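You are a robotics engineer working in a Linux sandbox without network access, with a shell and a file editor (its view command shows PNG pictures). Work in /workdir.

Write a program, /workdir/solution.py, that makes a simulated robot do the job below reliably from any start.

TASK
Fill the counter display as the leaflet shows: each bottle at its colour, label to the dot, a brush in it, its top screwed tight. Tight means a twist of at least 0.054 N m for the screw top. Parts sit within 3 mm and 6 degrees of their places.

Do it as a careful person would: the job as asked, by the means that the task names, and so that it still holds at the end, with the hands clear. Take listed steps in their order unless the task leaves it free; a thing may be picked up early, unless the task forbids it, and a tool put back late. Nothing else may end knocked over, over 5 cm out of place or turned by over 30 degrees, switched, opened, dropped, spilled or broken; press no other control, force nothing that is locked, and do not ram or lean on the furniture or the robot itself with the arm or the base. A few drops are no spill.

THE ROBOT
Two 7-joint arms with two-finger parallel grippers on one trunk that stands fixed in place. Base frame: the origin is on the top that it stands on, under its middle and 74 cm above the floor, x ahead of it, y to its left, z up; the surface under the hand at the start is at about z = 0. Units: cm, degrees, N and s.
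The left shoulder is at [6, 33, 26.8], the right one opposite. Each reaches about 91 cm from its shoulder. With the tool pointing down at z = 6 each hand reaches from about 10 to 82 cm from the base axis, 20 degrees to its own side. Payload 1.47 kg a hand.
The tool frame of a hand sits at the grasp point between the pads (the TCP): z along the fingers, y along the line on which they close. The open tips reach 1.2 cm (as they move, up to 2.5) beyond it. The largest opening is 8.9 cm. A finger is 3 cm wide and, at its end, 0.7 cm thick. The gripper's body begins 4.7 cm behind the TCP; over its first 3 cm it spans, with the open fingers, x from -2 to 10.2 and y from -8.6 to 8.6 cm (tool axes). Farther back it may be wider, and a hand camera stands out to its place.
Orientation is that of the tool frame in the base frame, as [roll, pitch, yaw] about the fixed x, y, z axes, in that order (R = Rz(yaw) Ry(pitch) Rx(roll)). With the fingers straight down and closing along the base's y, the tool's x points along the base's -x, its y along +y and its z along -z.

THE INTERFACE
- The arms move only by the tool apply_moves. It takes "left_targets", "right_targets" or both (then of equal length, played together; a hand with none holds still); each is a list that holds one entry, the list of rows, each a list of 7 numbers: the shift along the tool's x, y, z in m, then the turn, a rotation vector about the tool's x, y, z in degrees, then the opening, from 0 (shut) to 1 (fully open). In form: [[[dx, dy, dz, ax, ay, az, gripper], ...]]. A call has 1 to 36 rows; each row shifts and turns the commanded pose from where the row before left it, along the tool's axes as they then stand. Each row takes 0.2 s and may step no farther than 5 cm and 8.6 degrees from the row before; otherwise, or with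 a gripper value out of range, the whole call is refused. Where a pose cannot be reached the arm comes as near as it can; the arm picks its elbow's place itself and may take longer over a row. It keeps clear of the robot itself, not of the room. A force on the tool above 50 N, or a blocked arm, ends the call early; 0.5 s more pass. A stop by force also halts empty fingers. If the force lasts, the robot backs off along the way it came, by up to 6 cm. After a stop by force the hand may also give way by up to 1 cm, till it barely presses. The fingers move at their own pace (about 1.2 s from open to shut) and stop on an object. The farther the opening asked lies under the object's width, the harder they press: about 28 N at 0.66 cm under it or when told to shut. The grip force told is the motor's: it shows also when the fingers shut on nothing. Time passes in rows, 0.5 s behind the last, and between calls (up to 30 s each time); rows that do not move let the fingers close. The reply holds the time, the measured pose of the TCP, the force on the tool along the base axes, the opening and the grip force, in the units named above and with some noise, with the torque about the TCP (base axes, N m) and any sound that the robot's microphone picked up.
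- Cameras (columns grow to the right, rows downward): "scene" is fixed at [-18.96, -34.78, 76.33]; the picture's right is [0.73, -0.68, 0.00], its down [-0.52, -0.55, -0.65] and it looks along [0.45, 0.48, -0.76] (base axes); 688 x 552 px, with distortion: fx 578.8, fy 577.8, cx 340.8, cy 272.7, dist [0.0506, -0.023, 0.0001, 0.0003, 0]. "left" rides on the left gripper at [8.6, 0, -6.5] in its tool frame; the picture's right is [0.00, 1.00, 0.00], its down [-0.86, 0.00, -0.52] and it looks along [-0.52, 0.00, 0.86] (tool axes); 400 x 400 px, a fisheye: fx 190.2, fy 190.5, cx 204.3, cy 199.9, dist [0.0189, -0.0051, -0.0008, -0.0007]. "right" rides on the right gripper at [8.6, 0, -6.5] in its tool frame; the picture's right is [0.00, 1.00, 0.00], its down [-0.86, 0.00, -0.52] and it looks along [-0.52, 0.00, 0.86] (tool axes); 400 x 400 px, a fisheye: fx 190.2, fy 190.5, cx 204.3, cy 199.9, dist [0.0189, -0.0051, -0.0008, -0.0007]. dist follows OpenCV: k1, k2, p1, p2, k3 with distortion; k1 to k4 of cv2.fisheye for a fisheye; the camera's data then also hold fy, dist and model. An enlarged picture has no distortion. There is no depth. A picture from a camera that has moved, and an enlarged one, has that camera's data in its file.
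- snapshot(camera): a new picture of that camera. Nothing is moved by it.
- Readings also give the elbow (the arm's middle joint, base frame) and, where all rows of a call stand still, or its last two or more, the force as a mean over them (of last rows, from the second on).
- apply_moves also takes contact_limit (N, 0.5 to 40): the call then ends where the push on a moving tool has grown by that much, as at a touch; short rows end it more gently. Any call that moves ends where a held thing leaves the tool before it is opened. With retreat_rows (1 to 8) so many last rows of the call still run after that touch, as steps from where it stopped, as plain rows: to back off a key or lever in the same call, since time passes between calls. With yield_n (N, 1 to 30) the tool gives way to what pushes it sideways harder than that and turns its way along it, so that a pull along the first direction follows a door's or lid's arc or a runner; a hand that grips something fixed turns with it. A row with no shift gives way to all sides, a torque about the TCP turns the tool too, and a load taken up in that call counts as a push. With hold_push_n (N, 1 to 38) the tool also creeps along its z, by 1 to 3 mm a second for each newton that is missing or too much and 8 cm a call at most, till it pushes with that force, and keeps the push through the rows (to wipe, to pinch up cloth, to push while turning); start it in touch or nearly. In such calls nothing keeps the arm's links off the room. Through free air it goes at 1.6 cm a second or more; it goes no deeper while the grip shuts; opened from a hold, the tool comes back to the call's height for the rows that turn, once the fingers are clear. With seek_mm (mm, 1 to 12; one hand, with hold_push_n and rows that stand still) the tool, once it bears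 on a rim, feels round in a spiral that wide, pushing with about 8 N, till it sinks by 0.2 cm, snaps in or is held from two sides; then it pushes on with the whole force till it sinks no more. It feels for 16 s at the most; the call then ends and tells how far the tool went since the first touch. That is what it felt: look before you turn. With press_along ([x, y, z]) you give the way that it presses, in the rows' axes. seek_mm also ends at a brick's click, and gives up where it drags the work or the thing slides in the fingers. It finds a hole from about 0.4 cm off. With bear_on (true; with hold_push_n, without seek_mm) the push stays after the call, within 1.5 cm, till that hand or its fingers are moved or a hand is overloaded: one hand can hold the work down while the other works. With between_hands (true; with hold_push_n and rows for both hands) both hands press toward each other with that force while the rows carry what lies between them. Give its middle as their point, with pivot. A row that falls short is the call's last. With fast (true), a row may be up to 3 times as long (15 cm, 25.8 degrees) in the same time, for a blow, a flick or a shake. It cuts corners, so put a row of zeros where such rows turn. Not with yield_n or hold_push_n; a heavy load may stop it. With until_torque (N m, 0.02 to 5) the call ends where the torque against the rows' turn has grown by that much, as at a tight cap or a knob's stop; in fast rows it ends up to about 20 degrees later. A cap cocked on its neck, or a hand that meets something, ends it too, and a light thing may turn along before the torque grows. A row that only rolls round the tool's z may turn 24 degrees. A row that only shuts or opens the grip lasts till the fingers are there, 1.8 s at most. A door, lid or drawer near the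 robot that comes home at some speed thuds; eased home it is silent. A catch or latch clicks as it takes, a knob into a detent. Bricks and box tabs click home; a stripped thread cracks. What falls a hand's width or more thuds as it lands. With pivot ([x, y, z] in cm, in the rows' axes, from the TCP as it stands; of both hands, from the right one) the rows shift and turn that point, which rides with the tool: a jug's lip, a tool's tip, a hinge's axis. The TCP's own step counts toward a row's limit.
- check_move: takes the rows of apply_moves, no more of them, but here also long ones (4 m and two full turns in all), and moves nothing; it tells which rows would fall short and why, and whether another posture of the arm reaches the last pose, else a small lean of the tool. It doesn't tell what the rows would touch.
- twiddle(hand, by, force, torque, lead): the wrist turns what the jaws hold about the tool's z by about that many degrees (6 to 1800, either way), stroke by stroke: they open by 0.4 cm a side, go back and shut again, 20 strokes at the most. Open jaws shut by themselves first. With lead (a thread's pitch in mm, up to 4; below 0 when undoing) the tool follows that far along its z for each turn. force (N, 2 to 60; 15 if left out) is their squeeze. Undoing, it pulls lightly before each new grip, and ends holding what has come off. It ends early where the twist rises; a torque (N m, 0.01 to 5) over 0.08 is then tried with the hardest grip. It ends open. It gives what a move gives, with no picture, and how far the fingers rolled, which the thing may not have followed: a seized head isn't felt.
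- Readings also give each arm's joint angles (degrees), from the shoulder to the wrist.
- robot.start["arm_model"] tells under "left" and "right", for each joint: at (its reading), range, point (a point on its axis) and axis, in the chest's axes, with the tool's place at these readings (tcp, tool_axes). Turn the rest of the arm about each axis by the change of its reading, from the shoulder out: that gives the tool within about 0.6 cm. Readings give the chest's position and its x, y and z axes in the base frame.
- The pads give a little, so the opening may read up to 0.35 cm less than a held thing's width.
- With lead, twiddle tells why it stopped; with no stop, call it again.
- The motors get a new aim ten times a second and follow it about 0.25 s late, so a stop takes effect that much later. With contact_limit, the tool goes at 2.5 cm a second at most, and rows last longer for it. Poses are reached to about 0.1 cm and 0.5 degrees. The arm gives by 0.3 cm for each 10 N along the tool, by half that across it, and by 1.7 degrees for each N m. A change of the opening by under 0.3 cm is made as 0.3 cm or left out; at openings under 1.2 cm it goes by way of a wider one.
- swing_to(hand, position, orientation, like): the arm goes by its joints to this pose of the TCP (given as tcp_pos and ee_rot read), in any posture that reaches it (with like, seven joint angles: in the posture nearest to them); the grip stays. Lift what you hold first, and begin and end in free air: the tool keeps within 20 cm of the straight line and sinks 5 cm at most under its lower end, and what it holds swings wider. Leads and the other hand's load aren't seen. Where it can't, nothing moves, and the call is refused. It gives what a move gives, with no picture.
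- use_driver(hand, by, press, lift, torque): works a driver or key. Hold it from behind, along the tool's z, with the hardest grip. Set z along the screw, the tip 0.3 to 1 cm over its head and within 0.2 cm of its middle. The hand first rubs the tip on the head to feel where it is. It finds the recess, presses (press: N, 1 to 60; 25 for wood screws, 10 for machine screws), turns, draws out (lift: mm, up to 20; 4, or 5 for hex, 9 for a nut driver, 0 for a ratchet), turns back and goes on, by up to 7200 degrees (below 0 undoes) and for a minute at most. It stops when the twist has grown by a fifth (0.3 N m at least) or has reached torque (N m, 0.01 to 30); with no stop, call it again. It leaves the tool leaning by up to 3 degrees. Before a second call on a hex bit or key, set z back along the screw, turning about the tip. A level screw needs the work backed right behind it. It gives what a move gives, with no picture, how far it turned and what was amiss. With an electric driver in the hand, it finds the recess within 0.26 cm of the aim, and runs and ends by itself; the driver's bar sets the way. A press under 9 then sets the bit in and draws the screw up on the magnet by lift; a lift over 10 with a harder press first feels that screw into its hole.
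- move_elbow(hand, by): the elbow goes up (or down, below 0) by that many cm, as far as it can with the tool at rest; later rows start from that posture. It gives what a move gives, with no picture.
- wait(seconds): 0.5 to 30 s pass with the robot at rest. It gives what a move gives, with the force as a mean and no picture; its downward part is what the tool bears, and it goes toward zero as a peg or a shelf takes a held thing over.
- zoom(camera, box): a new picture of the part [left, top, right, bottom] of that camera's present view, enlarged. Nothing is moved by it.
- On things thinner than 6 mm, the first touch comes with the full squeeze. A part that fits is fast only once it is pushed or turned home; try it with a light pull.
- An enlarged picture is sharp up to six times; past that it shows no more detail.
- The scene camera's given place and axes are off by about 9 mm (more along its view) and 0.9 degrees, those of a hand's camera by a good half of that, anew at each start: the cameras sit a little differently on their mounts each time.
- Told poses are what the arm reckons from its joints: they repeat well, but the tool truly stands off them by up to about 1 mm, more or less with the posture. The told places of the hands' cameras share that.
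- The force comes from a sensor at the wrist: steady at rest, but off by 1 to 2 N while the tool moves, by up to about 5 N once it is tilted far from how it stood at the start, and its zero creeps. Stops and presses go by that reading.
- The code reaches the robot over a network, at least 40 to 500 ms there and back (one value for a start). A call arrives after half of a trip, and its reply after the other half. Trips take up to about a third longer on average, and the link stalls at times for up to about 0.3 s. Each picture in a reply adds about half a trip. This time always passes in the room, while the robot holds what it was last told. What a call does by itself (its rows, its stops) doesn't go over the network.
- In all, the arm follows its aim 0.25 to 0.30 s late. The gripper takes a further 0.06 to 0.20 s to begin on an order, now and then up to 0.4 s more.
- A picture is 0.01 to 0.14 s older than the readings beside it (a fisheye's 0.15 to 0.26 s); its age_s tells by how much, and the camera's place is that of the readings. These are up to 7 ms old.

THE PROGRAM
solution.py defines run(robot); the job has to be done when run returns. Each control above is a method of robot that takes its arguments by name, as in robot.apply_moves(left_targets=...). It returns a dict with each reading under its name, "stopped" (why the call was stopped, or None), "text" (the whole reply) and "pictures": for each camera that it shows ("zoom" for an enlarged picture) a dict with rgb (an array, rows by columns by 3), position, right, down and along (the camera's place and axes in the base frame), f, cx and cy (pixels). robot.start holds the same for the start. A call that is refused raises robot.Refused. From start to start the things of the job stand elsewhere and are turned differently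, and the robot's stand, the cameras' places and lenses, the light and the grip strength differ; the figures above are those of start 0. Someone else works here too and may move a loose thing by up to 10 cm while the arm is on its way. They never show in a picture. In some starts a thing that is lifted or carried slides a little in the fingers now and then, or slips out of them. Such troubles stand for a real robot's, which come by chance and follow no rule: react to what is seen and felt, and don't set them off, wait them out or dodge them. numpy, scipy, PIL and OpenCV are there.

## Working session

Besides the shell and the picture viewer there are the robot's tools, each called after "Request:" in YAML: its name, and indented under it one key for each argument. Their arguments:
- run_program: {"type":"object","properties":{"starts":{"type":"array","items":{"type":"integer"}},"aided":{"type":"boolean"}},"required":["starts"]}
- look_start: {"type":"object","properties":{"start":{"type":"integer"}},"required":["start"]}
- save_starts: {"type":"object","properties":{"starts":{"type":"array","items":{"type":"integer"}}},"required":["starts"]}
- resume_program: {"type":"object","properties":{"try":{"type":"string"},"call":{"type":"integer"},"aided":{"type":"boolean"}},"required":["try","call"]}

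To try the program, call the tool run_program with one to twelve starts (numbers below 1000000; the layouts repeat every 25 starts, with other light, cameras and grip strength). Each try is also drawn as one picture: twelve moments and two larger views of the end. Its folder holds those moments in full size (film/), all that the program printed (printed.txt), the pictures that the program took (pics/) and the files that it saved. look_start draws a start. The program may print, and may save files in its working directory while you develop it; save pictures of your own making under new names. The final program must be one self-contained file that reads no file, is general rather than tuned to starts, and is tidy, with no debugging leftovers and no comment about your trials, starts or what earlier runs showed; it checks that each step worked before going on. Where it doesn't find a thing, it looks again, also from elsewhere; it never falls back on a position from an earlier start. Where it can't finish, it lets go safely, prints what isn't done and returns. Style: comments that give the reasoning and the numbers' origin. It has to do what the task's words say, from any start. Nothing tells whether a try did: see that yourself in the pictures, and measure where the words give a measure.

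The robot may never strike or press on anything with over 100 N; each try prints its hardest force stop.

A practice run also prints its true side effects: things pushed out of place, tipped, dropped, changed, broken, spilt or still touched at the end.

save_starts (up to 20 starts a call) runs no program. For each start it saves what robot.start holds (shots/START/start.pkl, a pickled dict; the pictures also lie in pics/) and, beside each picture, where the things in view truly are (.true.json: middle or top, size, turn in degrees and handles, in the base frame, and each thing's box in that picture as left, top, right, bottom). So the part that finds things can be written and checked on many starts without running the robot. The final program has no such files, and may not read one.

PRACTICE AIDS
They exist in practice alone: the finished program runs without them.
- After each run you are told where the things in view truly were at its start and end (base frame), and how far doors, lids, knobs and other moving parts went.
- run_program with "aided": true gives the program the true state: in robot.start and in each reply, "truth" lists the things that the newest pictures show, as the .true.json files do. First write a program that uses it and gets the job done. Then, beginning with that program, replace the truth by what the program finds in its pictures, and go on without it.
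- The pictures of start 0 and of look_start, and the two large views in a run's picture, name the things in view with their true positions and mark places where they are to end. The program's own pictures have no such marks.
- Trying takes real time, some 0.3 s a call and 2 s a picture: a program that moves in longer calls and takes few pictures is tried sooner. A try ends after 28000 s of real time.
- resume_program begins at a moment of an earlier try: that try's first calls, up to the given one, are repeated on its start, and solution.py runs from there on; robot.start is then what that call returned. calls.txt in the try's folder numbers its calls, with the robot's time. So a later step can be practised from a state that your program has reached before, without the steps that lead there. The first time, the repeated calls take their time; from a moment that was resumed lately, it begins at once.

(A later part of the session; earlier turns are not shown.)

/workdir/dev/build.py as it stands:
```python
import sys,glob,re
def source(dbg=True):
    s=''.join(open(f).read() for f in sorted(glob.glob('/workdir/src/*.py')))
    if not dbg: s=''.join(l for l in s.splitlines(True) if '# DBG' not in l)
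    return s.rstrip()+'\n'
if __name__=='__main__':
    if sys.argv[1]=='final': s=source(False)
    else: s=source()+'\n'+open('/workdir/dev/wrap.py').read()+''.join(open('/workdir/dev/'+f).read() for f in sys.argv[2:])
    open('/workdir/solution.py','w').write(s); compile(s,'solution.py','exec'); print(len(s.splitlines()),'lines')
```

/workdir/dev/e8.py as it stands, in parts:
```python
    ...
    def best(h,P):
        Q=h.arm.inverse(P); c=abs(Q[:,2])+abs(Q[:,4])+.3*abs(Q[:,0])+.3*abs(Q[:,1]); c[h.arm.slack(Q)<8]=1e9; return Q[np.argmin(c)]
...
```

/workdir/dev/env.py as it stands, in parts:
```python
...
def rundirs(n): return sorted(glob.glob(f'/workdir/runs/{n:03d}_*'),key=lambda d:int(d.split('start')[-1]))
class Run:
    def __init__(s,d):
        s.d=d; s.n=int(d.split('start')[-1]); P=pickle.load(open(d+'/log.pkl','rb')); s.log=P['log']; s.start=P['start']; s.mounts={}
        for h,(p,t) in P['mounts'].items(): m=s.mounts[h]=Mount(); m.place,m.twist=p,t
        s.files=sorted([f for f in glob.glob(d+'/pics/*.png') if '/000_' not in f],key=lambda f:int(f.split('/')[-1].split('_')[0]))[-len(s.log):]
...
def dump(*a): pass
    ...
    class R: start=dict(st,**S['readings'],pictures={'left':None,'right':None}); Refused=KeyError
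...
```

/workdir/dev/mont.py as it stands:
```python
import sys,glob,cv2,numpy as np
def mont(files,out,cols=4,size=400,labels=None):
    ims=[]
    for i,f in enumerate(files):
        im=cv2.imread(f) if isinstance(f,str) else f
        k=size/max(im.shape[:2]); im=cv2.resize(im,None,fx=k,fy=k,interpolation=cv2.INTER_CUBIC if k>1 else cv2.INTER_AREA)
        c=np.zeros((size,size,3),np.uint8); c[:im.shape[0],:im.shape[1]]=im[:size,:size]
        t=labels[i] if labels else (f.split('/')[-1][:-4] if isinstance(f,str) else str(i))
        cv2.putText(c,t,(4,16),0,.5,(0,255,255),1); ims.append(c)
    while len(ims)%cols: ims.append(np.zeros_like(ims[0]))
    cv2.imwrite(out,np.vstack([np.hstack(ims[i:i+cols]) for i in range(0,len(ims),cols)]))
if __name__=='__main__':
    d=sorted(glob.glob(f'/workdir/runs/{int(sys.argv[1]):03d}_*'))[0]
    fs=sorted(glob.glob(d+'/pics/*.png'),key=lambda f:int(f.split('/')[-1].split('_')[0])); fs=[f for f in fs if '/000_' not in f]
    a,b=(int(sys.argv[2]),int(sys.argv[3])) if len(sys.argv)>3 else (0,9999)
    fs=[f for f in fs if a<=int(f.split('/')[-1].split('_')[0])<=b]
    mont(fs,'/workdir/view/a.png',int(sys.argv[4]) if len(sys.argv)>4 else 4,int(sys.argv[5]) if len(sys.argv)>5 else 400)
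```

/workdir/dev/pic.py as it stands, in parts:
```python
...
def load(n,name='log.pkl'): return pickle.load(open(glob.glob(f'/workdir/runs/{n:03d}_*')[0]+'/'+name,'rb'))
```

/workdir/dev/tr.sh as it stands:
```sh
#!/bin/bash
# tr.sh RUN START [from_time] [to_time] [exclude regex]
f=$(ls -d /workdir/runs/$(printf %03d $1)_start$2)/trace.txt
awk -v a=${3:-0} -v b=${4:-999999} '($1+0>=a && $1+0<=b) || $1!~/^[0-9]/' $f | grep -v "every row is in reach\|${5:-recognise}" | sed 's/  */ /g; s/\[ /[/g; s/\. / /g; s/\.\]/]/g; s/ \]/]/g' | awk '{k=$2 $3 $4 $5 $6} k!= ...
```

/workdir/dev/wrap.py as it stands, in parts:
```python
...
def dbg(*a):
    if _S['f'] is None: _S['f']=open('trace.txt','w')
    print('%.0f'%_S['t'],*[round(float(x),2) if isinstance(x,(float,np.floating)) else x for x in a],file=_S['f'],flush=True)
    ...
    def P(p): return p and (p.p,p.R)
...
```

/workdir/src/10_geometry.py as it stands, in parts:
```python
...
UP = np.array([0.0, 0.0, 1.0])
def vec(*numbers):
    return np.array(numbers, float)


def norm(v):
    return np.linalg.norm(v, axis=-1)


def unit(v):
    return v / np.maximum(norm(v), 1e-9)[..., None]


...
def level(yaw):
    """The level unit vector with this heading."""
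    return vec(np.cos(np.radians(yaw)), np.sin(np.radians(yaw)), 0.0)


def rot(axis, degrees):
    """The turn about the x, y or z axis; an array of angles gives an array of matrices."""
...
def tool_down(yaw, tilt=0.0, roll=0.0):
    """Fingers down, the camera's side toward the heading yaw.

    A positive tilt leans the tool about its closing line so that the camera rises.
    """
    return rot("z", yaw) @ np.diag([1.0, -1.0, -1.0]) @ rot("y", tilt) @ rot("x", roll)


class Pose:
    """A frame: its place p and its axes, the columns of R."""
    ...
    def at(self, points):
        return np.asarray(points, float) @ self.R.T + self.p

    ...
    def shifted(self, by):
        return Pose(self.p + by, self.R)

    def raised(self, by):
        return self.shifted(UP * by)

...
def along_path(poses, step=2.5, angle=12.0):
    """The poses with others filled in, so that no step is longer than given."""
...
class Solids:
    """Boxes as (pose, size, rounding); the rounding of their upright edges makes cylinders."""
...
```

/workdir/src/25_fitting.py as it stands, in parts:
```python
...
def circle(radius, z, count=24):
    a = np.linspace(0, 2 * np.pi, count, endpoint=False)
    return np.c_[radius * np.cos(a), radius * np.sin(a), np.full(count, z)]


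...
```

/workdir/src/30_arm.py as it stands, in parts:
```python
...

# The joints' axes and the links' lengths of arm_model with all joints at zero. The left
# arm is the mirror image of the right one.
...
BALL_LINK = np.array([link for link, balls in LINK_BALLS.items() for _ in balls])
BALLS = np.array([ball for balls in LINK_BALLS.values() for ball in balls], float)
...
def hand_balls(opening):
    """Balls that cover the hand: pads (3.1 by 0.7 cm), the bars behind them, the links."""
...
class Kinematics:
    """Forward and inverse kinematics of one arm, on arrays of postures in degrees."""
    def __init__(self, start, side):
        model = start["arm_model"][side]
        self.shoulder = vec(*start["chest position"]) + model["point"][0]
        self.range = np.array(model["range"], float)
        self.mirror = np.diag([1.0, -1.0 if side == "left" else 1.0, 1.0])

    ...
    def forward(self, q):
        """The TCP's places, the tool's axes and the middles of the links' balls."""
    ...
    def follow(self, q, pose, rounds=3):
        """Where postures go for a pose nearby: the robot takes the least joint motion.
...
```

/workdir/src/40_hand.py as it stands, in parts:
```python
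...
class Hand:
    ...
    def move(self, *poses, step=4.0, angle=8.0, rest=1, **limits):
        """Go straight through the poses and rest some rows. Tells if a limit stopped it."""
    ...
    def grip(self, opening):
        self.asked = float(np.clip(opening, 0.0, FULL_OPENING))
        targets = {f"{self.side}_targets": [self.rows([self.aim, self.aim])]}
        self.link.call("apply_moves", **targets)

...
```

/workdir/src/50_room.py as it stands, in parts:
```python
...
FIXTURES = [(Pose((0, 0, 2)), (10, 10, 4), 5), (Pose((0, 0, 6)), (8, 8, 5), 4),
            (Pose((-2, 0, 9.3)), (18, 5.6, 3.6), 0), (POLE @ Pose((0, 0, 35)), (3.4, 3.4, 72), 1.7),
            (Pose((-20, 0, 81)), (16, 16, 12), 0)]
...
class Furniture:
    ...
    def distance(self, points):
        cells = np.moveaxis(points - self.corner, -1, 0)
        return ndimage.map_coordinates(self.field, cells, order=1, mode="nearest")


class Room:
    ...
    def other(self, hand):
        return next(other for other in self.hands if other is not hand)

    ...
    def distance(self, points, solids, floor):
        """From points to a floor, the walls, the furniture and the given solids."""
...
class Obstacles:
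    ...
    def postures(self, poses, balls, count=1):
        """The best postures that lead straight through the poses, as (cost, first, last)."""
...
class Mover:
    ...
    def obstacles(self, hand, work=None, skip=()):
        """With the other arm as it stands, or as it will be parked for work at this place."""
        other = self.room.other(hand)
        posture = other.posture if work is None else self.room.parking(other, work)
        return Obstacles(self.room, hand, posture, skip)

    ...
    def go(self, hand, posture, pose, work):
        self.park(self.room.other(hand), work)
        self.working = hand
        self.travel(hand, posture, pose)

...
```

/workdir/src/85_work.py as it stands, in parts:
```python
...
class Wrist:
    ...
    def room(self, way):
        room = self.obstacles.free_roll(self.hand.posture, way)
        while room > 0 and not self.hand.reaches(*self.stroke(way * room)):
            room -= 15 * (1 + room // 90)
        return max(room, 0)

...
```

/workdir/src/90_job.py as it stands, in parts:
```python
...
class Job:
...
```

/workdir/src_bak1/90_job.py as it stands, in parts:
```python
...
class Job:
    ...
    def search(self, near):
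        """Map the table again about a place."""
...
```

```bash
cd /workdir; W=200 dev/tr.sh 29 116 2060 2280 "head pan" | head -70; W=200 dev/tr.sh 29 123 1600 1700 "head pan" | head -30; ls runs/029_start113 runs/029_start116 runs/029_start123 runs/029_start118 runs/029_start115 | grep -v "^pics\|^film" | tr '\n' ' '
```

```text
2063 TEXT apply_moves ['stopped in row 4 (right hand): the torque grew by the amount asked; the commanded pose is now the measured one']
2069 screw tight 717.1 [0 0.05 0.06 0.08 0.08]
2076 DONE top 5 (array([0.04, 0.03, -0.5]), 79.0, 0)
2076 TIGHTEN [(np.float64(14.2), 'right', array([64., -38., 18., 160., -167., -57., -116]))]
2086 TEXT apply_moves ["right hand out of reach, approached as far as the arm can: row 1 (row 1: the arm would meet the robot's body; short by 0.6 cm and 0.0 degrees)"]
2086 TROUBLE the right hand fell short by 0.6 cm
2086 TIGHTEN [(np.float64(14.5), 'right', array([64., -38., 18., 160., -167., -57., 64]))]
2097 TIGHTEN [(np.float64(19.3), 'right', array([-54., 38., 162., 160., 167., -57., -68]))]
2105 REFUSED swing_to it found no way there; nothing moved [-5.85 -0.44 56.26 74.42 -68.25 -65.16 23.94] [3.0, -5.9, 35.9, 58.1, -116.3, -67.5, 42.7] [75.5, -25.2, -0.1, 55.2, 0.1, 34.9, 0.0]
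2108 TROUBLE there is no free way for the right arm
2108 TIGHTEN [(np.float64(19.6), 'right', array([71., -36., 14., 159., -170., -57., 70]))]
2120 TEXT apply_moves ["right hand out of reach, approached as far as the arm can: row 1 (row 1: the arm would meet the robot's body; short by 0.5 cm and 0.0 degrees)"]
2120 dots [0, 1] [-0.09 -0.16 0] -0.01
2120 TEXT check_move ["right hand would fall short: row 2, 3, 4, 5 (row 2: the arm would meet the robot's body; short by 1.8 cm and 0.0 degrees; no clear posture reaches the last pose from here; it do
2120 TROUBLE the right arm would fall short from this posture
2120 TIGHTEN [(np.float64(19.9), 'right', array([71., -36., 14., 159., -170., -56., -111]))]
2132 TEXT apply_moves ["right hand out of reach, approached as far as the arm can: row 1 (row 1: the arm would meet the robot's body; short by 0.4 cm and 0.0 degrees)"]
2132 dots [0, 1] [-0.01 0.08 0] -0.02
2132 TEXT check_move ["right hand would fall short: row 2, 3, 4, 5 (row 2: the arm would meet the robot's body; short by 1.8 cm and 0.0 degrees; no clear posture reaches the last pose from here; it do
2132 TROUBLE the right arm would fall short from this posture
2132 TIGHTEN [(np.float64(20.5), 'right', array([-54., 38., 162., 160., 167., -57., 111]))]
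2161 TEXT apply_moves ["right hand out of reach, approached as far as the arm can: row 1 (row 1: the arm would meet the robot's body; short by 0.9 cm and 0.0 degrees)"]
2161 TROUBLE the right hand fell short by 0.9 cm
2161 TIGHTEN [(np.float64(24.5), 'right', array([-61., 36., 166., 159., 170., -56., 105]))]
2166 TIGHTEN [(np.float64(25.2), 'right', array([-61., 36., 166., 159., 170., -56., -75]))]
2179 TIGHTEN [(np.float64(27.2), 'right', array([71., -36., 14., 159., -170., -56., 69]))]
2197 dots [0, 1] [-0.05 -0.06 0] 0.01
2197 TEXT check_move ["right hand would fall short: row 2, 3, 4, 5 (row 2: the arm would meet the robot's body; short by 1.8 cm and 0.0 degrees; no clear posture reaches the last pose from here; it do
2197 TROUBLE the right arm would fall short from this posture
2197 TIGHTEN [(np.float64(26.9), 'right', array([63., -37., 18., 160., -167., -57., -117]))]
2208 TEXT apply_moves ["right hand out of reach, approached as far as the arm can: row 1 (row 1: the arm would meet the robot's body; short by 0.4 cm and 0.0 degrees)"]
2208 dots [0, 1] [0.04 0.05 0] -0.02
2208 TEXT check_move ["right hand would fall short: row 2, 3, 4, 5 (row 2: the arm would meet the robot's body; short by 1.6 cm and 0.0 degrees; no clear posture reaches the last pose from here; it do
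2208 TROUBLE the right arm would fall short from this posture
2208 TIGHTEN [(np.float64(29.7), 'right', array([-61., 36., 166., 159., 170., -56., 105]))]
2229 TEXT apply_moves ["right hand out of reach, approached as far as the arm can: row 1 (row 1: the arm would meet the robot's body; short by 0.6 cm and 0.0 degrees)"]
2229 TROUBLE the right hand fell short by 0.6 cm
2229 TIGHTEN [(np.float64(30.8), 'right', array([-61., 36., 166., 159., 170., -56., -75]))]
2242 TIGHTEN [(np.float64(33.2), 'right', array([71., -36., 14., 159., -170., -56., -111]))]
2260 dots [0, 1] [-0.01 -0.04 0] -0.01
2260 TEXT check_move ["right hand would fall short: row 2, 3, 4, 5 (row 2: the arm would meet the robot's body; short by 1.8 cm and 0.0 degrees; no clear posture reaches the last pose from here; it do
2260 TROUBLE the right arm would fall short from this posture
2275 REPORT square bottle (-0.0 0.0 z3.7 y0 t0) (0.0 0.1 z3.7 y1 t0) (0.1 0.1 z3.7 y1 t0) (0.0 0.2 z3.7 y1 t0) (0.1 0.2 z3.7 y1 t0) (0.0 0.2 z3.7 y1 t0)
2275 REPORT bottle brush insert (0.1 0.2 z4.5 y-91 t0) (-0.1 0.0 z4.5 y-2 t0) (0.0 0.2 z4.5 y-3 t0) (0.0 0.1 z4.5 y119 t0) (0.1 0.1 z4.5 y-2 t0) (-0.0 0.2 z4.5 y-8 t0)
2275 REPORT screw top (0.1 0.1 z6.7 y-74 t0) (0.0 0.2 z6.7 y72 t0)
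2275 REPORT header card
2279 END real 1548.03 cpu 271.32
1630 set down top -0.02 [-0.1 -1.1 0]
1634 plan home 3.8
1634 TAKE top 5 [28 15 1.7] right lean 0.03 [65 19 0 113 -0 48 -10]
1652 confirm top 0.7 [-0.03 0.15 0] 0.0 0.87
1657 gripped top right 1.88 [-0.07 -0.03 0.01]
1658 PUT home 3.8 [10.69 1.12 5.5] [82 -19 0 148 0 51 75]
1672 dots [4, 5] [0 -0.02 0] 0.01
1684 feel top -0.02 0.03
1686 pressed -0.88 [-1.3 -3.5 8.6]
1692 TROUBLE no hand can turn a top
runs/029_start113: calls.txt log.pkl printed.txt solution.py state_seen_250.pkl state_trouble_267.pkl state_trouble_523.pkl state_trouble_641.pkl state_trouble_649.pkl state_trouble_654.pkl state_trouble_662.pkl state_trouble_667.pkl state_trouble_675.pkl state_trouble_686.pkl state_trouble_695.pkl trace.txt  runs/029_start115: calls.txt log.pkl printed.txt solution.py state_seen_281.pkl state_trouble_1381.pkl state_trouble_1751.pkl state_trouble_1783.pkl state_trouble_1815.pkl state_trouble_1847.pkl state_trouble_1880.pkl state_trouble_1912.pkl state_trouble_1945.pkl state_trouble_1977.pkl state_trouble_483.pkl trace.txt  runs/029_start116: calls.txt log.pkl printed.txt solution.py state_seen_331.pkl state_trouble_1179.pkl state_trouble_1205.pkl state_trouble_1637.pkl state_trouble_1679.pkl state_trouble_1721.pkl state_trouble_2085.pkl state_trouble_2097.pkl state_trouble_2108.pkl state_trouble_2119.pkl state_trouble_855.pkl trace.txt  runs/029_start118: calls.txt log.pkl printed.txt solution.py state_seen_222.pkl state_trouble_469.pkl state_trouble_488.pkl state_trouble_585.pkl state_trouble_606.pkl state_trouble_626.pkl state_trouble_644.pkl state_trouble_662.pkl state_trouble_680.pkl state_trouble_702.pkl state_trouble_720.pkl trace.txt  runs/029_start123: calls.txt log.pkl printed.txt solution.py state_seen_199.pkl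 state_trouble_1130.pkl state_trouble_1417.pkl state_trouble_1692.pkl state_trouble_417.pkl state_trouble_422.pkl trace.txt 
```

```bash
cd /workdir; cat dev/v7.py; cat dev/ed.py; cat dev/pics.py; cat dev/x1.py | head -40
```

```text
from env import *
for s,t,xy in ((101,1065,(6,6)),(105,1811,(17,31)),(105,1811,(-2,41)),(108,1212,(17,37)),(109,1472,(2,22)),(111,1305,(15,35))):
    d='/workdir/runs/028_start%d'%s
    fs=sorted(glob.glob(d+'/state_trouble_*'),key=lambda f:abs(int(f.split('_')[-1][:-4])-t))
    job=load_state(d,fs[0].split('state_')[1][:-4]); room=job.room
    for h in room.hands: h.failed_postures=[]
    th=min(room.all('top'),key=lambda t:norm(t.middle[:2]-xy)); pl=Planner(room,job.mover,th,seat_of('top',5)); out=[]; bad=[]
    for c,g in grasps('top',th.pose):
        for h in room.hands:
            cost,q=pl.reach_to_take(h,g); tool=th.pose@g; o=job.mover.obstacles(h,tool.p,[th]); b=hand_balls(width_in('top',g)+1.5)
            path=along_path([backed(tool),tool,tool.raised(7)],3,20); rm,rb,_=o.hand_airs(np.array([p.p for p in path]),np.array([p.R for p in path]),b)
            r0,b0,_=o.hand_airs(tool.p[None],tool.R[None],b)
            info='%s w%.1f lean%d h%d air %.1f/%.1f (at grasp %.1f/%.1f)'%(h.side[0],width_in('top',g),np.degrees(np.arccos(-tool.R[2,2]*.9999)),heading(-tool.R[:,2]),rm.min(),rb.min(),r0[0],b0[0])
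            (out if q is not None else bad).append((cost if q is not None else -min(rb.min(),3)-min(rm.min(),0)*3,info))
    print(s,th.middle[:2],int(heading(th.pose.R[:,2])))
    for c,i in sorted(out)[:2]: print('   ok %.1f'%c,i)
    for c,i in sorted(bad)[:2]: print('   no',i)
def sub(f,a,b):
    f='/workdir/src/'+f; s=open(f).read(); assert s.count(a)==1,(f,a,s.count(a)); open(f,'w').write(s.replace(a,b))
def cut(f,a,b,new):
    """replace from the start of a up to (not including) b"""
    f='/workdir/src/'+f; s=open(f).read(); assert s.count(a)==1,(f,a,s.count(a)); i=s.index(a); j=s.index(b,i+1) if b else len(s); open(f,'w').write(s[:i]+new+s[j:])
from env import *
# pics.py RUN START t0 t1 [filter tag] [cols] [size]
r=Run(f'/workdir/runs/{int(sys.argv[1]):03d}_start{sys.argv[2]}'); tag=sys.argv[5] if len(sys.argv)>5 else ''
I=[i for i,e in enumerate(r.log) if float(sys.argv[3])<=e['t']<=float(sys.argv[4]) and (not tag or e['tag'] in tag.split(',') or e['up'] in tag.split(','))]
mont([r.files[i] for i in I][:30],'/workdir/view/a.png',int(sys.argv[6]) if len(sys.argv)>6 else 5,int(sys.argv[7]) if len(sys.argv)>7 else 280,['%d %d %s'%(i,r.log[i]['t'],r.log[i]['tag'] if r.log[i]['tag']!='close_up' else r.log[i]['up']) for i in I])
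_few(bottle=1,brush=1,top=1,card=1); _S['upright_first']=True
_cap=Worker.cap
def cap_test(self,hand,place):
    tool=place@hand.hold.inverse()
    def look(tag):
        hand.snapshot(); t=_truth('screw top',(hand.pose@hand.hold).at((0,0,1.7))); b=_truth('square bottle',place.p-UP*2); r=_truth('bottle brush insert',place.p-UP)
        f=lambda t:t and ('%s/%d'%(tool.R.T@(vec(*t['centre'])-place.p)*(1,1,-1),t['tilt']))
        return '%s top %s bot %s br %s'%(tag,f(t),f(b),f(r))
    def up(back=0):
        if back: hand.move(hand.aim@upright((0,0,0),-back))
        hand.move(hand.aim.raised(tool.p[2]+2.7-hand.aim.p[2]),step=1.0,rest=0); hand.move(tool.raised(2.7))
    for a in (0.6,0.4,0.28,0.18,0.1,0,-0.1,-0.18,-0.28,-0.4):
        aim=tool.shifted(a*tool.R[:,0]); hand.move(aim.raised(2.7)); h=self.touch_down(hand,aim,1.6)
        dbg('TOUCH',a,h,hand.reading('wrist_force')@tool.R,look('')); up()
    dbg(look('after'))
    for n,(a,c) in enumerate(((0.3,0),(-0.25,0.15),(0.5,0.1),(0,-0.25),(0.3,0),(-0.25,0.15),(0.5,0.1),(0,-0.25))):
        aim=tool.shifted(a*tool.R[:,0]+c*tool.R[:,1]); hand.move(aim.raised(2.7)); h=self.touch_down(hand,aim,1.6); t0=_S['t']; out=[]
        if n<4:
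            c0=hand.aim; prev=np.zeros(3)
            for r in (0.12,0.22,0.32,0.42,0.55):
                pts=[r*vec(np.cos(u),np.sin(u),0) for u in np.linspace(0,2*np.pi,13)]
                rows=hand.rows([c0.shifted(p) for p in [prev]+pts]); prev=pts[-1]
                hand.link.call('apply_moves',**{hand.side+'_targets':[rows]},hold_push_n=3); hand.aim=hand.pose
                out.append(round(hand.pose.p[2]-tool.p[2],2))
                if out[-1]<0.2: break
        else:
            for _ in range(3):
                hand.seek(0.5); out.append(round(hand.pose.p[2]-tool.p[2],2))
                if out[-1]<0.2: break
        dbg('OWN' if n<4 else 'SEEK',a,c,h,[float(o) for o in out],'%.0fs'%(_S['t']-t0),tool.local(hand.pose.p),rotvec(tool.R.T@hand.pose.R),hand.reading('wrist_force')@tool.R); dbg(look('   in'))
        up(30); dbg(look('   up'))
    return _cap(self,hand,place)
Worker.cap=cap_test
```

```bash
cd /workdir/dev; cp -r ../src ../src_bak4; cat > x3.py <<'EOF'
import re as _re
def _probe(self):
    rng=np.random.default_rng(int(abs(self.room.hands[0].pose.p[0])*1000)%1000); out=[]; room,mover=self.room,self.mover
    for hand in room.hands: hand.move(hand.aim.raised(max(33-hand.aim.p[2],0)),rest=0)
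    for hand in room.hands:
        n=0
        for it in range(2000):
            if n>=70: break
            post=n%5>=3
            c=vec(0,0,0) if post else hand.arm.shoulder*(1,1,0)
            a=rng.uniform(-100,100) if post else rng.uniform(-125,125)
            lean=rng.choice([0,0,15,30,38,45,58]); away=a+rng.uniform(-60,60)
            if lean==0: R=tool_down(rng.uniform(0,360))
            elif rng.random()<0.5: R=tool_down(away,lean)
            else: R=tool_down(away+180,-lean)
            if (-R[:,2])@level(away)<-0.01: R=rot('z',180)@R
            pose=Pose(c+level(a)*rng.uniform(17,25)+UP*rng.uniform(16,20),R)
            op=rng.choice([2.9,3.4,4.6])
            ob=mover.obstacles(hand,c+level(a)*12); P=ob.postures([pose],hand_balls(op),1)
            if not P or P[0][0]>3.5: continue
            try:
                hand.grip(op); mover.go(hand,P[0][1],pose,c+level(a)*12); hand.move(pose,rest=0)
            except Trouble as e: dbg('TROUBLE',e); continue
            n+=1
            for k in range(9):
                z=rng.uniform(2.2,5) if k%3 else rng.uniform(5,12)
                S=Pose((*pose.p[:2],z),rot('z',rng.uniform(-20,20))@R); d=-level(a+rng.uniform(-22,22))
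                path=along_path([hand.aim,S],3.0,20)+[S.shifted(d*0.75*(i+1)) for i in range(28)]
                for g in ([None] if k or n>6 else [None,0.0,1.0]):
                    rows=hand.rows(path)
                    if g is not None: rows=[r[:6]+[g] for r in rows]
                    try: t=self.link.robot.check_move(**{hand.side+'_targets':[rows]})['text']
                    except Exception as e: t='ERR '+str(e)
                    out.append(dict(side=hand.side,q=hand.posture,oq=room.other(hand).posture,w=hand.opening,g=g,path=[(p.p,p.R) for p in path],text=t,post=post))
            _pk.dump(out,open('probes.pkl','wb'))
Job.do=_probe
EOF
python3 build.py dev x3.py
```

```text
2656 lines
```

Request:
run_program:
  starts: [113,115]

```text
start 113: the program ran to its end; ended at 1246 s after 1944 calls; force stops 0; side effects: none; picture: runs/030_start113/film.png
truly, at the start (base frame, cm): counter display middle [23.2, -0.6, 1.1], turned -85.0 degrees; square bottle middle [12.9, 40.9, 2.5], turned 80.0 degrees; bottle brush insert middle [22.5, -21.0, 3.4], turned -99.0 degrees; square bottle middle [9.7, -12.7, 2.5], turned 169.0 degrees; bottle brush insert middle [22.0, -24.5, 3.4], turned -99.0 degrees; square bottle middle [14.5, 27.6, 2.5], turned -159.0 degrees; bottle brush insert middle [21.4, -27.9, 3.4], turned -99.0 degrees; square bottle middle [21.1, 33.4, 2.5], turned -99.0 degrees; bottle brush insert middle [26.5, -21.6, 3.4], turned -99.0 degrees; square bottle middle [15.7, 34.8, 2.5], turned 4.0 degrees; bottle brush insert middle [25.9, -25.1, 3.4], turned -99.0 degrees; square bottle middle [25.1, -36.4, 2.5], turned -23.0 degrees; bottle brush insert middle [25.4, -28.6, 3.4], turned -99.0 degrees; header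 card middle [35.6, -29.7, 6.1], turned -88.0 degrees; screw top middle [12.5, 10.0, 1.0], turned 140.0 degrees; screw top middle [12.5, 21.7, 1.7], turned -62.0 degrees
truly, at the end (base frame, cm): counter display middle [23.2, -0.6, 1.1], turned -85.0 degrees; square bottle middle [12.9, 40.9, 2.5], turned 80.0 degrees; bottle brush insert middle [22.5, -21.0, 3.4], turned -99.0 degrees; square bottle middle [9.7, -12.7, 2.5], turned 169.0 degrees; bottle brush insert middle [22.0, -24.5, 3.4], turned -99.0 degrees; square bottle middle [14.5, 27.6, 2.5], turned -159.0 degrees; bottle brush insert middle [21.4, -27.9, 3.4], turned -99.0 degrees; square bottle middle [21.1, 33.4, 2.5], turned -99.0 degrees; bottle brush insert middle [26.5, -21.6, 3.4], turned -99.0 degrees; square bottle middle [15.7, 34.8, 2.5], turned 4.0 degrees; bottle brush insert middle [25.9, -25.1, 3.4], turned -99.0 degrees; square bottle middle [25.1, -36.4, 2.5], turned -23.0 degrees; bottle brush insert middle [25.4, -28.6, 3.4], turned -99.0 degrees; header card middle [35.6, -29.7, 6.1], turned -88.0 degrees; screw top middle [12.5, 10.0, 1.0], turned 140.0 degrees; screw top middle [12.5, 21.7, 1.7], turned -62.0 degrees
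The display is filled.

start 115: the program ran to its end; ended at 1651 s after 1900 calls; force stops 0; side effects: none; picture: runs/030_start115/film.png
truly, at the start (base frame, cm): counter display middle [21.5, -21.1, 1.1], turned -90.0 degrees; square bottle middle [9.5, 18.5, 2.5], turned -177.0 degrees; square bottle middle [15.8, -48.8, 2.5], turned 5.0 degrees; square bottle middle [45.3, 8.0, 2.5], turned -140.0 degrees; square bottle middle [21.7, 16.8, 2.5], turned -85.0 degrees; square bottle middle [36.1, 11.0, 2.5], turned -144.0 degrees; square bottle middle [20.6, -57.5, 2.5], turned -69.0 degrees; header card middle [36.1, -46.5, 6.1], turned -84.0 degrees; screw top middle [6.5, -6.1, 1.0], turned 16.0 degrees; screw top middle [17.3, 0.0, 1.7], turned -120.0 degrees; screw top middle [24.1, 3.3, 1.7], turned -88.0 degrees; screw top middle [15.3, 5.3, 1.0], turned -140.0 degrees; screw top middle [37.3, -14.0, 1.0], turned -50.0 degrees; screw top middle [32.4, 5.9, 1.0], turned -16.0 degrees; bottling leaflet middle [52.6, -23.6, 13.3], turned -95.0 degrees; brush block middle [25.0, -47.1, 2.5], turned -84.0 degrees
truly, at the end (base frame, cm): counter display middle [21.5, -21.1, 1.1], turned -90.0 degrees; square bottle middle [9.5, 18.5, 2.5], turned -177.0 degrees; bottle brush insert middle [22.7, -43.8, 3.4], turned -84.0 degrees; bottle brush insert middle [23.0, -47.3, 3.4], turned -84.0 degrees; square bottle middle [45.3, 8.0, 2.5], turned -140.0 degrees; bottle brush insert middle [23.4, -50.8, 3.4], turned -84.0 degrees; square bottle middle [21.7, 16.8, 2.5], turned -85.0 degrees; bottle brush insert middle [26.6, -43.4, 3.4], turned -84.0 degrees; square bottle middle [36.1, 11.0, 2.5], turned -144.0 degrees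; bottle brush insert middle [27.0, -46.9, 3.4], turned -84.0 degrees; square bottle middle [20.6, -57.5, 2.5], turned -69.0 degrees; bottle brush insert middle [27.4, -50.4, 3.4], turned -84.0 degrees; header card middle [36.1, -46.5, 6.1], turned -84.0 degrees; screw top middle [6.5, -6.1, 1.0], turned 16.0 degrees; screw top middle [17.3, 0.0, 1.7], turned -120.0 degrees; screw top middle [24.1, 3.3, 1.7], turned -88.0 degrees
The display is filled.
```

```bash
cd /workdir/dev; cat > w1.py <<'EOF'
from env import *
import re,collections
D=[]
for d in rundirs(30):
    P=pickle.load(open(d+'/probes.pkl','rb')); st=pickle.load(open(d+'/log.pkl','rb'))['start']
    print(len(P),st['chest position'],st['arm_model']['left']['point'][0])
    C=collections.Counter(re.sub(r'[\d\.]+(, )?','',p['text'])[:170] for p in P)
    for k,v in C.most_common(12): print(v,k)
    for p in P[:22]:
        if p['g'] is not None or 1: print(p['g'],p['w'],p['text'][:40],p['text'][p['text'].find('('):][:90])
EOF
python3 w1.py
```

```text
1284 [-0.01, 0.01, 26.8] [6.0, 33.0, 0.0]
510 left hand would fall short: row  (row : the arm would meet the robot's body; short by  cm and  degrees; no clear posture reaches the last pose from here)
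497 right hand would fall short: row  (row : the arm would meet the robot's body; short by  cm and  degrees; no clear posture reaches the last pose from here)
120 right hand would fall short: row  (row : joint  at its end ( is at the shoulder); short by  cm and  degrees; no clear posture reaches the last pose from here)
92 left hand would fall short: row  (row : joint  at its end ( is at the shoulder); short by  cm and  degrees; no clear posture reaches the last pose from here)
34 every row is in reach
13 left hand would fall short: row  (row : the arm would meet the robot's body; short by  cm and  degrees; no clear posture reaches the last pose from here; it does with the
12 right hand would fall short: row  (row : the arm would meet the robot's body; short by  cm and  degrees; no clear posture reaches the last pose from here; it does with th
3 right hand would fall short: row  (row : the arm would meet the robot's body; short by  cm and  degrees; another posture of the arm reaches the last pose)
1 left hand would fall short: row  (row : the arm would meet the robot's body; short by  cm and  degrees; another posture of the arm reaches the last pose)
1 left hand would fall short: row  (row : the arm would meet the other arm; short by  cm and  degrees; no clear posture reaches the last pose from here)
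1 left hand would fall short: row  (row : the arm would meet the other arm; short by  cm and  degrees; another posture of the arm reaches the last pose)
None 4.61 left hand would fall short: row 14, 15,  (row 14: the arm would meet the robot's body; short by 0.4 cm and 0.0 degrees; no clear po
0.0 4.61 left hand would fall short: row 14, 15,  (row 14: the arm would meet the robot's body; short by 0.4 cm and 0.0 degrees; no clear po
1.0 4.61 left hand would fall short: row 14, 15,  (row 14: the arm would meet the robot's body; short by 0.4 cm and 0.0 degrees; no clear po
None 4.61 left hand would fall short: row 18, 19,  (row 18: the arm would meet the robot's body; short by 0.4 cm and 0.0 degrees; no clear po
None 4.61 left hand would fall short: row 18, 19,  (row 18: the arm would meet the robot's body; short by 0.8 cm and 0.0 degrees; no clear po
None 4.61 left hand would fall short: row 10, 15,  (row 10: the arm would meet the robot's body; short by 0.7 cm and 0.0 degrees; no clear po
None 4.61 left hand would fall short: row 17, 18,  (row 17: the arm would meet the robot's body; short by 0.6 cm and 0.0 degrees; no clear po
None 4.61 left hand would fall short: row 15, 16,  (row 15: the arm would meet the robot's body; short by 0.4 cm and 0.0 degrees; no clear po
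None 4.61 left hand would fall short: row 14, 15,  (row 14: the arm would meet the robot's body; short by 0.5 cm and 0.0 degrees; no clear po
None 4.61 left hand would fall short: row 15, 16,  (row 15: the arm would meet the robot's body; short by 0.8 cm and 0.0 degrees; no clear po
None 4.61 left hand would fall short: row 18, 19,  (row 18: the arm would meet the robot's body; short by 0.8 cm and 0.0 degrees; no clear po
None 2.93 left hand would fall short: row 11, 12,  (row 11: joint 2, 4 at its end (1 is at the shoulder); short by 0.9 cm and 0.0 degrees; no
0.0 2.93 left hand would fall short: row 11, 12,  (row 11: joint 2, 4 at its end (1 is at the shoulder); short by 0.9 cm and 0.0 degrees; no
1.0 2.93 left hand would fall short: row 11, 12,  (row 11: joint 2, 4 at its end (1 is at the shoulder); short by 0.9 cm and 0.0 degrees; no
None 2.93 left hand would fall short: row 10, 11,  (row 10: joint 4 at its end (1 is at the shoulder); short by 0.7 cm and 0.0 degrees; no cl
None 2.93 left hand would fall short: row 10, 11,  (row 10: joint 4 at its end (1 is at the shoulder); short by 0.9 cm and 0.0 degrees; no cl
None 2.93 left hand would fall short: row 9, 10, 1 (row 9: joint 4 at its end (1 is at the shoulder); short by 0.4 cm and 0.0 degrees; no cle
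None 2.93 left hand would fall short: row 7, 11, 1 (row 7: the arm would meet the robot's body; short by 0.6 cm and 0.0 degrees; no clear pos
None 2.93 left hand would fall short: row 7, 11, 1 (row 7: the arm would meet the robot's body; short by 0.4 cm and 0.0 degrees; no clear pos
None 2.93 left hand would fall short: row 11, 12,  (row 11: joint 2, 4 at its end (1 is at the shoulder); short by 0.9 cm and 0.0 degrees; no
None 2.93 left hand would fall short: row 10, 11,  (row 10: joint 4 at its end (1 is at the shoulder); short by 0.9 cm and 0.0 degrees; no cl
None 2.93 left hand would fall short: row 7, 11, 1 (row 7: the arm would meet the robot's body; short by 0.4 cm and 0.0 degrees; no clear pos
1284 [0.0, -0.01, 26.82] [6.0, 33.0, 0.0]
502 left hand would fall short: row  (row : the arm would meet the robot's body; short by  cm and  degrees; no clear posture reaches the last pose from here)
475 right hand would fall short: row  (row : the arm would meet the robot's body; short by  cm and  degrees; no clear posture reaches the last pose from here)
132 right hand would fall short: row  (row : joint  at its end ( is at the shoulder); short by  cm and  degrees; no clear posture reaches the last pose from here)
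105 left hand would fall short: row  (row : joint  at its end ( is at the shoulder); short by  cm and  degrees; no clear posture reaches the last pose from here)
22 every row is in reach
17 right hand would fall short: row  (row : the arm would meet the robot's body; short by  cm and  degrees; no clear posture reaches the last pose from here; it does with th
13 left hand would fall short: row  (row : the arm would meet the robot's body; short by  cm and  degrees; no clear posture reaches the last pose from here; it does with the
6 right hand would fall short: row  (row : the arm would meet the robot's body; short by  cm and  degrees; another posture of the arm reaches the last pose)
5 left hand would fall short: row  (row : the arm would meet the robot's body; short by  cm and  degrees; another posture of the arm reaches the last pose)
5 left hand would fall short: row  (row : the arm would meet the other arm; short by  cm and  degrees; no clear posture reaches the last pose from here)
1 left hand would fall short: row  (row : joint  at its end ( is at the shoulder); short by  cm and  degrees; another posture of the arm reaches the last pose)
1 right hand would fall short: row  (row : joint  at its end ( is at the shoulder); short by  cm and  degrees; another posture of the arm reaches the last pose)
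None 3.4 left hand would fall short: row 19, 20,  (row 19: the arm would meet the robot's body; short by 0.7 cm and 0.0 degrees; no clear po
0.0 3.4 left hand would fall short: row 19, 20,  (row 19: the arm would meet the robot's body; short by 0.7 cm and 0.0 degrees; no clear po
1.0 3.4 left hand would fall short: row 19, 20,  (row 19: the arm would meet the robot's body; short by 0.7 cm and 0.0 degrees; no clear po
None 3.4 left hand would fall short: row 21, 22,  (row 21: the arm would meet the robot's body; short by 0.5 cm and 0.0 degrees; no clear po
None 3.4 left hand would fall short: row 21, 22,  (row 21: the arm would meet the robot's body; short by 0.8 cm and 0.0 degrees; no clear po
None 3.4 left hand would fall short: row 19, 20,  (row 19: the arm would meet the robot's body; short by 0.6 cm and 0.0 degrees; no clear po
None 3.4 left hand would fall short: row 20, 21,  (row 20: the arm would meet the robot's body; short by 0.5 cm and 0.0 degrees; no clear po
None 3.4 left hand would fall short: row 20, 21,  (row 20: the arm would meet the robot's body; short by 0.7 cm and 0.0 degrees; no clear po
None 3.4 left hand would fall short: row 19, 20,  (row 19: the arm would meet the robot's body; short by 0.8 cm and 0.0 degrees; no clear po
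None 3.4 left hand would fall short: row 22, 23,  (row 22: the arm would meet the robot's body; short by 0.8 cm and 0.0 degrees; no clear po
None 3.4 left hand would fall short: row 22, 23,  (row 22: the arm would meet the robot's body; short by 0.8 cm and 0.0 degrees; no clear po
None 2.92 left hand would fall short: row 16, 17,  (row 16: joint 2, 4 at its end (1 is at the shoulder); short by 0.7 cm and 0.0 degrees; no
0.0 2.92 left hand would fall short: row 16, 17,  (row 16: joint 2, 4 at its end (1 is at the shoulder); short by 0.7 cm and 0.0 degrees; no
1.0 2.92 left hand would fall short: row 16, 17,  (row 16: joint 2, 4 at its end (1 is at the shoulder); short by 0.7 cm and 0.0 degrees; no
None 2.92 left hand would fall short: row 11, 12,  (row 11: the arm would meet the robot's body; short by 0.8 cm and 0.0 degrees; no clear po
None 2.92 left hand would fall short: row 11, 12,  (row 11: the arm would meet the robot's body; short by 0.7 cm and 0.0 degrees; no clear po
None 2.92 left hand would fall short: row 12, 13,  (row 12: joint 2, 4 at its end (1 is at the shoulder); short by 0.6 cm and 0.0 degrees; no
None 2.92 left hand would fall short: row 9, 13, 1 (row 9: the arm would meet the robot's body; short by 0.8 cm and 0.0 degrees; no clear pos
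None 2.92 left hand would fall short: row 13, 14,  (row 13: joint 2, 4 at its end (1 is at the shoulder); short by 0.9 cm and 0.0 degrees; no
None 2.92 left hand would fall short: row 13, 14,  (row 13: joint 2, 4 at its end (1 is at the shoulder); short by 0.7 cm and 0.0 degrees; no
None 2.92 left hand would fall short: row 12, 13,  (row 12: the arm would meet the robot's body; short by 0.8 cm and 0.0 degrees; no clear po
None 2.92 left hand would fall short: row 9, 13, 1 (row 9: the arm would meet the robot's body; short by 0.7 cm and 0.0 degrees; no clear pos
```

```bash
cd /workdir/dev; cat > w2.py <<'EOF'
from env import *
import re,collections
D=[]; odd=[]
for d in rundirs(30):
    P=pickle.load(open(d+'/probes.pkl','rb')); st=pickle.load(open(d+'/log.pkl','rb'))['start']
    K={s:Kinematics(st,s) for s in('left','right')}
    for p in P:
        if p['g'] is not None: continue
        m=re.search(r"row ([\d, ]+) \(row (\d+): (.*?); short by ([\d\.]+) cm",p['text'])
        if not m or 'body' not in m.group(3): continue
        rows=[int(x) for x in m.group(1).split(',')]; k=int(m.group(2)); by=float(m.group(4))
        path=[Pose(*x) for x in p['path']]; n0=len(path)-29
        q=p['q'][None]; arm=K[p['side']]
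        for pose in path[1:k]: q=arm.follow(q,pose)
        B=path[k].shifted(-by*unit(path[k].p-path[k-1].p)); q=arm.follow(q,B)
        if np.isnan(q).any(): continue
        e=dict(side=p['side'],q=q[0],w=p['w'],B=(B.p,B.R),post=p['post'],fine=k>n0,contig=rows[:3]==[k,k+1,k+2],links=arm.forward(q)[2][0],sh=arm.shoulder,d=unit(path[k].p-path[k-1].p),by=by,rows=rows[:3])
        D.append(e)
pickle.dump(D,open('probes.pkl','wb'))
print(len(D),collections.Counter((e['fine'],e['contig']) for e in D))
names=['post1','post2','plate','pole','head']+['flange','column','plug']*2
fx=[Solids([f]) for f in FIXTURES]
hn=(['pad']*9+['bar']*2+['knuckle','link','link2'])*2+['body1']*3+['body2']*2+['body3']*2+['cam','mount','box']
C=collections.defaultdict(list)
for e in D:
    B=Pose(*e['B']); hb=hand_balls(e['w']); pts=B.at(hb[:,:3]); best=(99,)
    allp=np.vstack([pts,e['links'][BALL_LINK>=3]]); allr=np.r_[hb[:,3],BALLS[BALL_LINK>=3,3]]; nm=hn+['L%d'%l for l in BALL_LINK[BALL_LINK>=3]]
    for f,n in zip(fx,names):
        d=f.distance(allp)-allr+0.4; i=d.argmin(); best=min(best,(d[i],nm[i],n))
    for j in np.flatnonzero(BALL_LINK<=4):
        d=norm(allp-e['links'][j])-allr-BALLS[j,3]
        lk=np.r_[np.full(len(hb),7),BALL_LINK[BALL_LINK>=3]]; d[lk<{1:5,2:6,3:6,4:7}[BALL_LINK[j]]]=99
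        i=d.argmin(); best=min(best,(d[i],nm[i],'L%d.%d'%(BALL_LINK[j],j)))
    C[(e['fine'] and e['contig'],)+best[1:]].append(best[0])
for k,v in sorted(C.items(),key=lambda kv:(-kv[0][0],-len(kv[1]))):
    if len(v)>2: print(k,len(v),np.percentile(v,[0,10,50,90,100]).round(1))
EOF
python3 w2.py
```

```text
2003 Counter({(True, True): 1818, (True, False): 109, (False, True): 47, (False, False): 29})
(True, 'pad', 'post1') 254 [-0.5  0.   0.7  1.1  1.6]
(True, 'body1', 'plate') 216 [-2.9 -2.4 -1.5 -0.   0.6]
(True, 'pad', 'flange') 199 [0.2 0.9 2.2 3.4 3.9]
(True, 'cam', 'L1.0') 143 [-0.   1.   2.   2.9  4.4]
(True, 'cam', 'column') 112 [0.5 1.4 2.1 2.6 3.7]
(True, 'pad', 'column') 98 [2.  2.4 3.2 4.  4.3]
(True, 'L5', 'L1.3') 96 [-2.  -1.7  0.3  2.3  3.2]
(True, 'pad', 'plate') 90 [-1.8 -1.6 -1.   0.1  1.2]
(True, 'knuckle', 'plate') 76 [-2.6 -2.  -0.7  0.8  1.1]
(True, 'L5', 'L1.2') 63 [0.2 1.  1.7 3.9 4.3]
(True, 'cam', 'pole') 52 [-0.8 -0.7 -0.2  0.2  0.9]
(True, 'cam', 'plate') 52 [-2.4 -1.9 -1.  -0.3  0.7]
(True, 'L6', 'L2.4') 51 [-1.9 -1.6  0.8  3.1  4.5]
(True, 'link2', 'plate') 46 [-2.4 -1.9 -0.7  0.4  1. ]
(True, 'bar', 'plate') 35 [-2.1 -2.  -1.6 -0.5 -0. ]
(True, 'link', 'plate') 29 [-2.2 -1.5 -0.5  0.6  0.8]
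(True, 'cam', 'L2.4') 23 [-1.8  0.   1.4  3.3  3.9]
(True, 'L6', 'L1.2') 22 [0.5 0.7 0.9 1.8 2.7]
(True, 'link2', 'column') 21 [1.8 1.9 2.9 3.8 4. ]
(True, 'cam', 'L1.1') 20 [0.6 1.2 2.  3.6 3.7]
(True, 'L6', 'L1.3') 15 [0.8 1.1 1.7 3.1 3.3]
(True, 'cam', 'L1.3') 11 [1.4 1.7 2.3 3.  3.4]
(True, 'L6', 'pole') 9 [-0.8  0.4  1.1  2.2  2.8]
(True, 'box', 'pole') 9 [-0.4 -0.4 -0.1  0.3  0.3]
(True, 'bar', 'flange') 8 [1.8 2.1 2.7 4.  4.2]
(True, 'link2', 'L1.0') 7 [1.2 1.9 2.5 2.9 2.9]
(True, 'pad', 'post2') 7 [-0.3 -0.2  0.2  0.9  1.1]
(True, 'box', 'L1.3') 7 [2.4 2.4 2.9 3.3 3.6]
(True, 'link2', 'pole') 6 [0.  0.2 0.5 0.5 0.6]
(True, 'cam', 'L1.2') 6 [1.  1.  1.9 2.6 2.8]
(True, 'box', 'L2.4') 5 [-1.5 -1.1  1.3  1.5  1.5]
(True, 'box', 'L1.0') 4 [1.7 1.7 2.6 3.9 4.1]
(True, 'link2', 'post2') 3 [-0.4 -0.3  0.1  0.4  0.5]
(True, 'box', 'plate') 3 [-0.8 -0.7 -0.3 -0.2 -0.2]
(True, 'body2', 'plate') 3 [-0.8 -0.7 -0.5 -0.3 -0.2]
(False, 'L6', 'L2.4') 33 [-0.9 -0.8 -0.7  3.   5.7]
(False, 'L5', 'L1.3') 18 [-2.3 -1.  -0.5  2.7  3.4]
(False, 'cam', 'column') 17 [2.4 2.7 3.3 4.1 4.7]
(False, 'knuckle', 'plate') 15 [-2.2 -1.8  0.2  2.5  2.8]
(False, 'L6', 'L1.2') 14 [1.1 1.6 1.8 1.9 2. ]
(False, 'cam', 'plate') 12 [-3.4 -3.1 -1.7 -0.2  0.2]
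(False, 'box', 'plate') 9 [-2.1 -1.8 -0.6 -0.1 -0.1]
(False, 'link2', 'column') 9 [2.5 2.6 2.8 2.9 3. ]
(False, 'cam', 'L1.0') 8 [2.4 2.5 2.7 3.5 4.2]
(False, 'pad', 'plate') 7 [-1.5 -1.2 -0.8 -0.3 -0.1]
(False, 'L5', 'L1.2') 7 [1.2 1.2 3.1 4.2 4.2]
(False, 'link2', 'plate') 6 [-1.9 -0.9  2.1  4.2  4.3]
(False, 'body3', 'pole') 6 [-0.2 -0.1 -0.   0.1  0.1]
(False, 'cam', 'L2.4') 5 [-0.4 -0.3  0.4  1.1  1.6]
(False, 'L6', 'pole') 5 [0.2 0.4 0.6 0.8 0.9]
```

```bash
cd /workdir/dev; python3 -c "import matplotlib; print(matplotlib.__version__)"; cat > w3.py <<'EOF'
from env import *
D=[e for e in pickle.load(open('probes.pkl','rb')) if e['fine'] and e['contig']]
img=np.full((1000,1500,3),255,np.uint8)
def dot(x,y,c,r=2): cv2.circle(img,(int(x),int(y)),r,tuple(int(v) for v in c),-1)
def col(t): return cv2.applyColorMap(np.uint8([[np.clip(t,0,1)*255]]),cv2.COLORMAP_JET)[0,0]
S=20
for cx in (250,750,1250):
    for r in (5,6.35,8,10): cv2.circle(img,(cx,250),int(r*S),(200,200,200),1)
    for r in range(4,13): cv2.line(img,(cx-250+r*35,520),(cx-250+r*35,980),(220,220,220)); cv2.putText(img,str(r),(cx-250+r*35,995),0,.4,(0,0,0))
    for z in range(0,12,2): cv2.line(img,(cx-120,980-z*35),(cx+200,980-z*35),(220,220,220)); cv2.putText(img,str(z),(cx-140,980-z*35),0,.4,(0,0,0))
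for e in D:
    B=Pose(*e['B']); hb=hand_balls(e['w']); c=vec(0,0,0) if e['post'] else e['sh']*(1,1,0)
    pts=B.at(hb[:,:3])-c; r=norm(pts[:,:2])-hb[:,3]
    lr=(norm((e['links']-c)[BALL_LINK>=5,:2])-BALLS[BALL_LINK>=5,3]).min()
    i=r.argmin()
    if i%14>8 or i>=28 or r[28:].min()<r[i]+1.0 or (lr<r[i]+4 and not e['post']): continue
    p=pts[i]; u=p[:2]/norm(p[:2])*r[i]; cx=1250 if e['post'] else 250 if e['side']=='left' else 750
    lean=np.degrees(np.arccos(-B.R[2,2]*.9999))
    dot(cx-u[1]*S,250-u[0]*S,col(p[2]/10)); dot(cx-250+r[i]*35,980-p[2]*35,col(lean/60))
cv2.imwrite('/workdir/view/a.png',img)
EOF
python3 w3.py
```

```text
Traceback (most recent call last):
  File "<string>", line 1, in <module>
    import matplotlib; print(matplotlib.__version__)
    ^^^^^^^^^^^^^^^^^
ModuleNotFoundError: No module named 'matplotlib'
```

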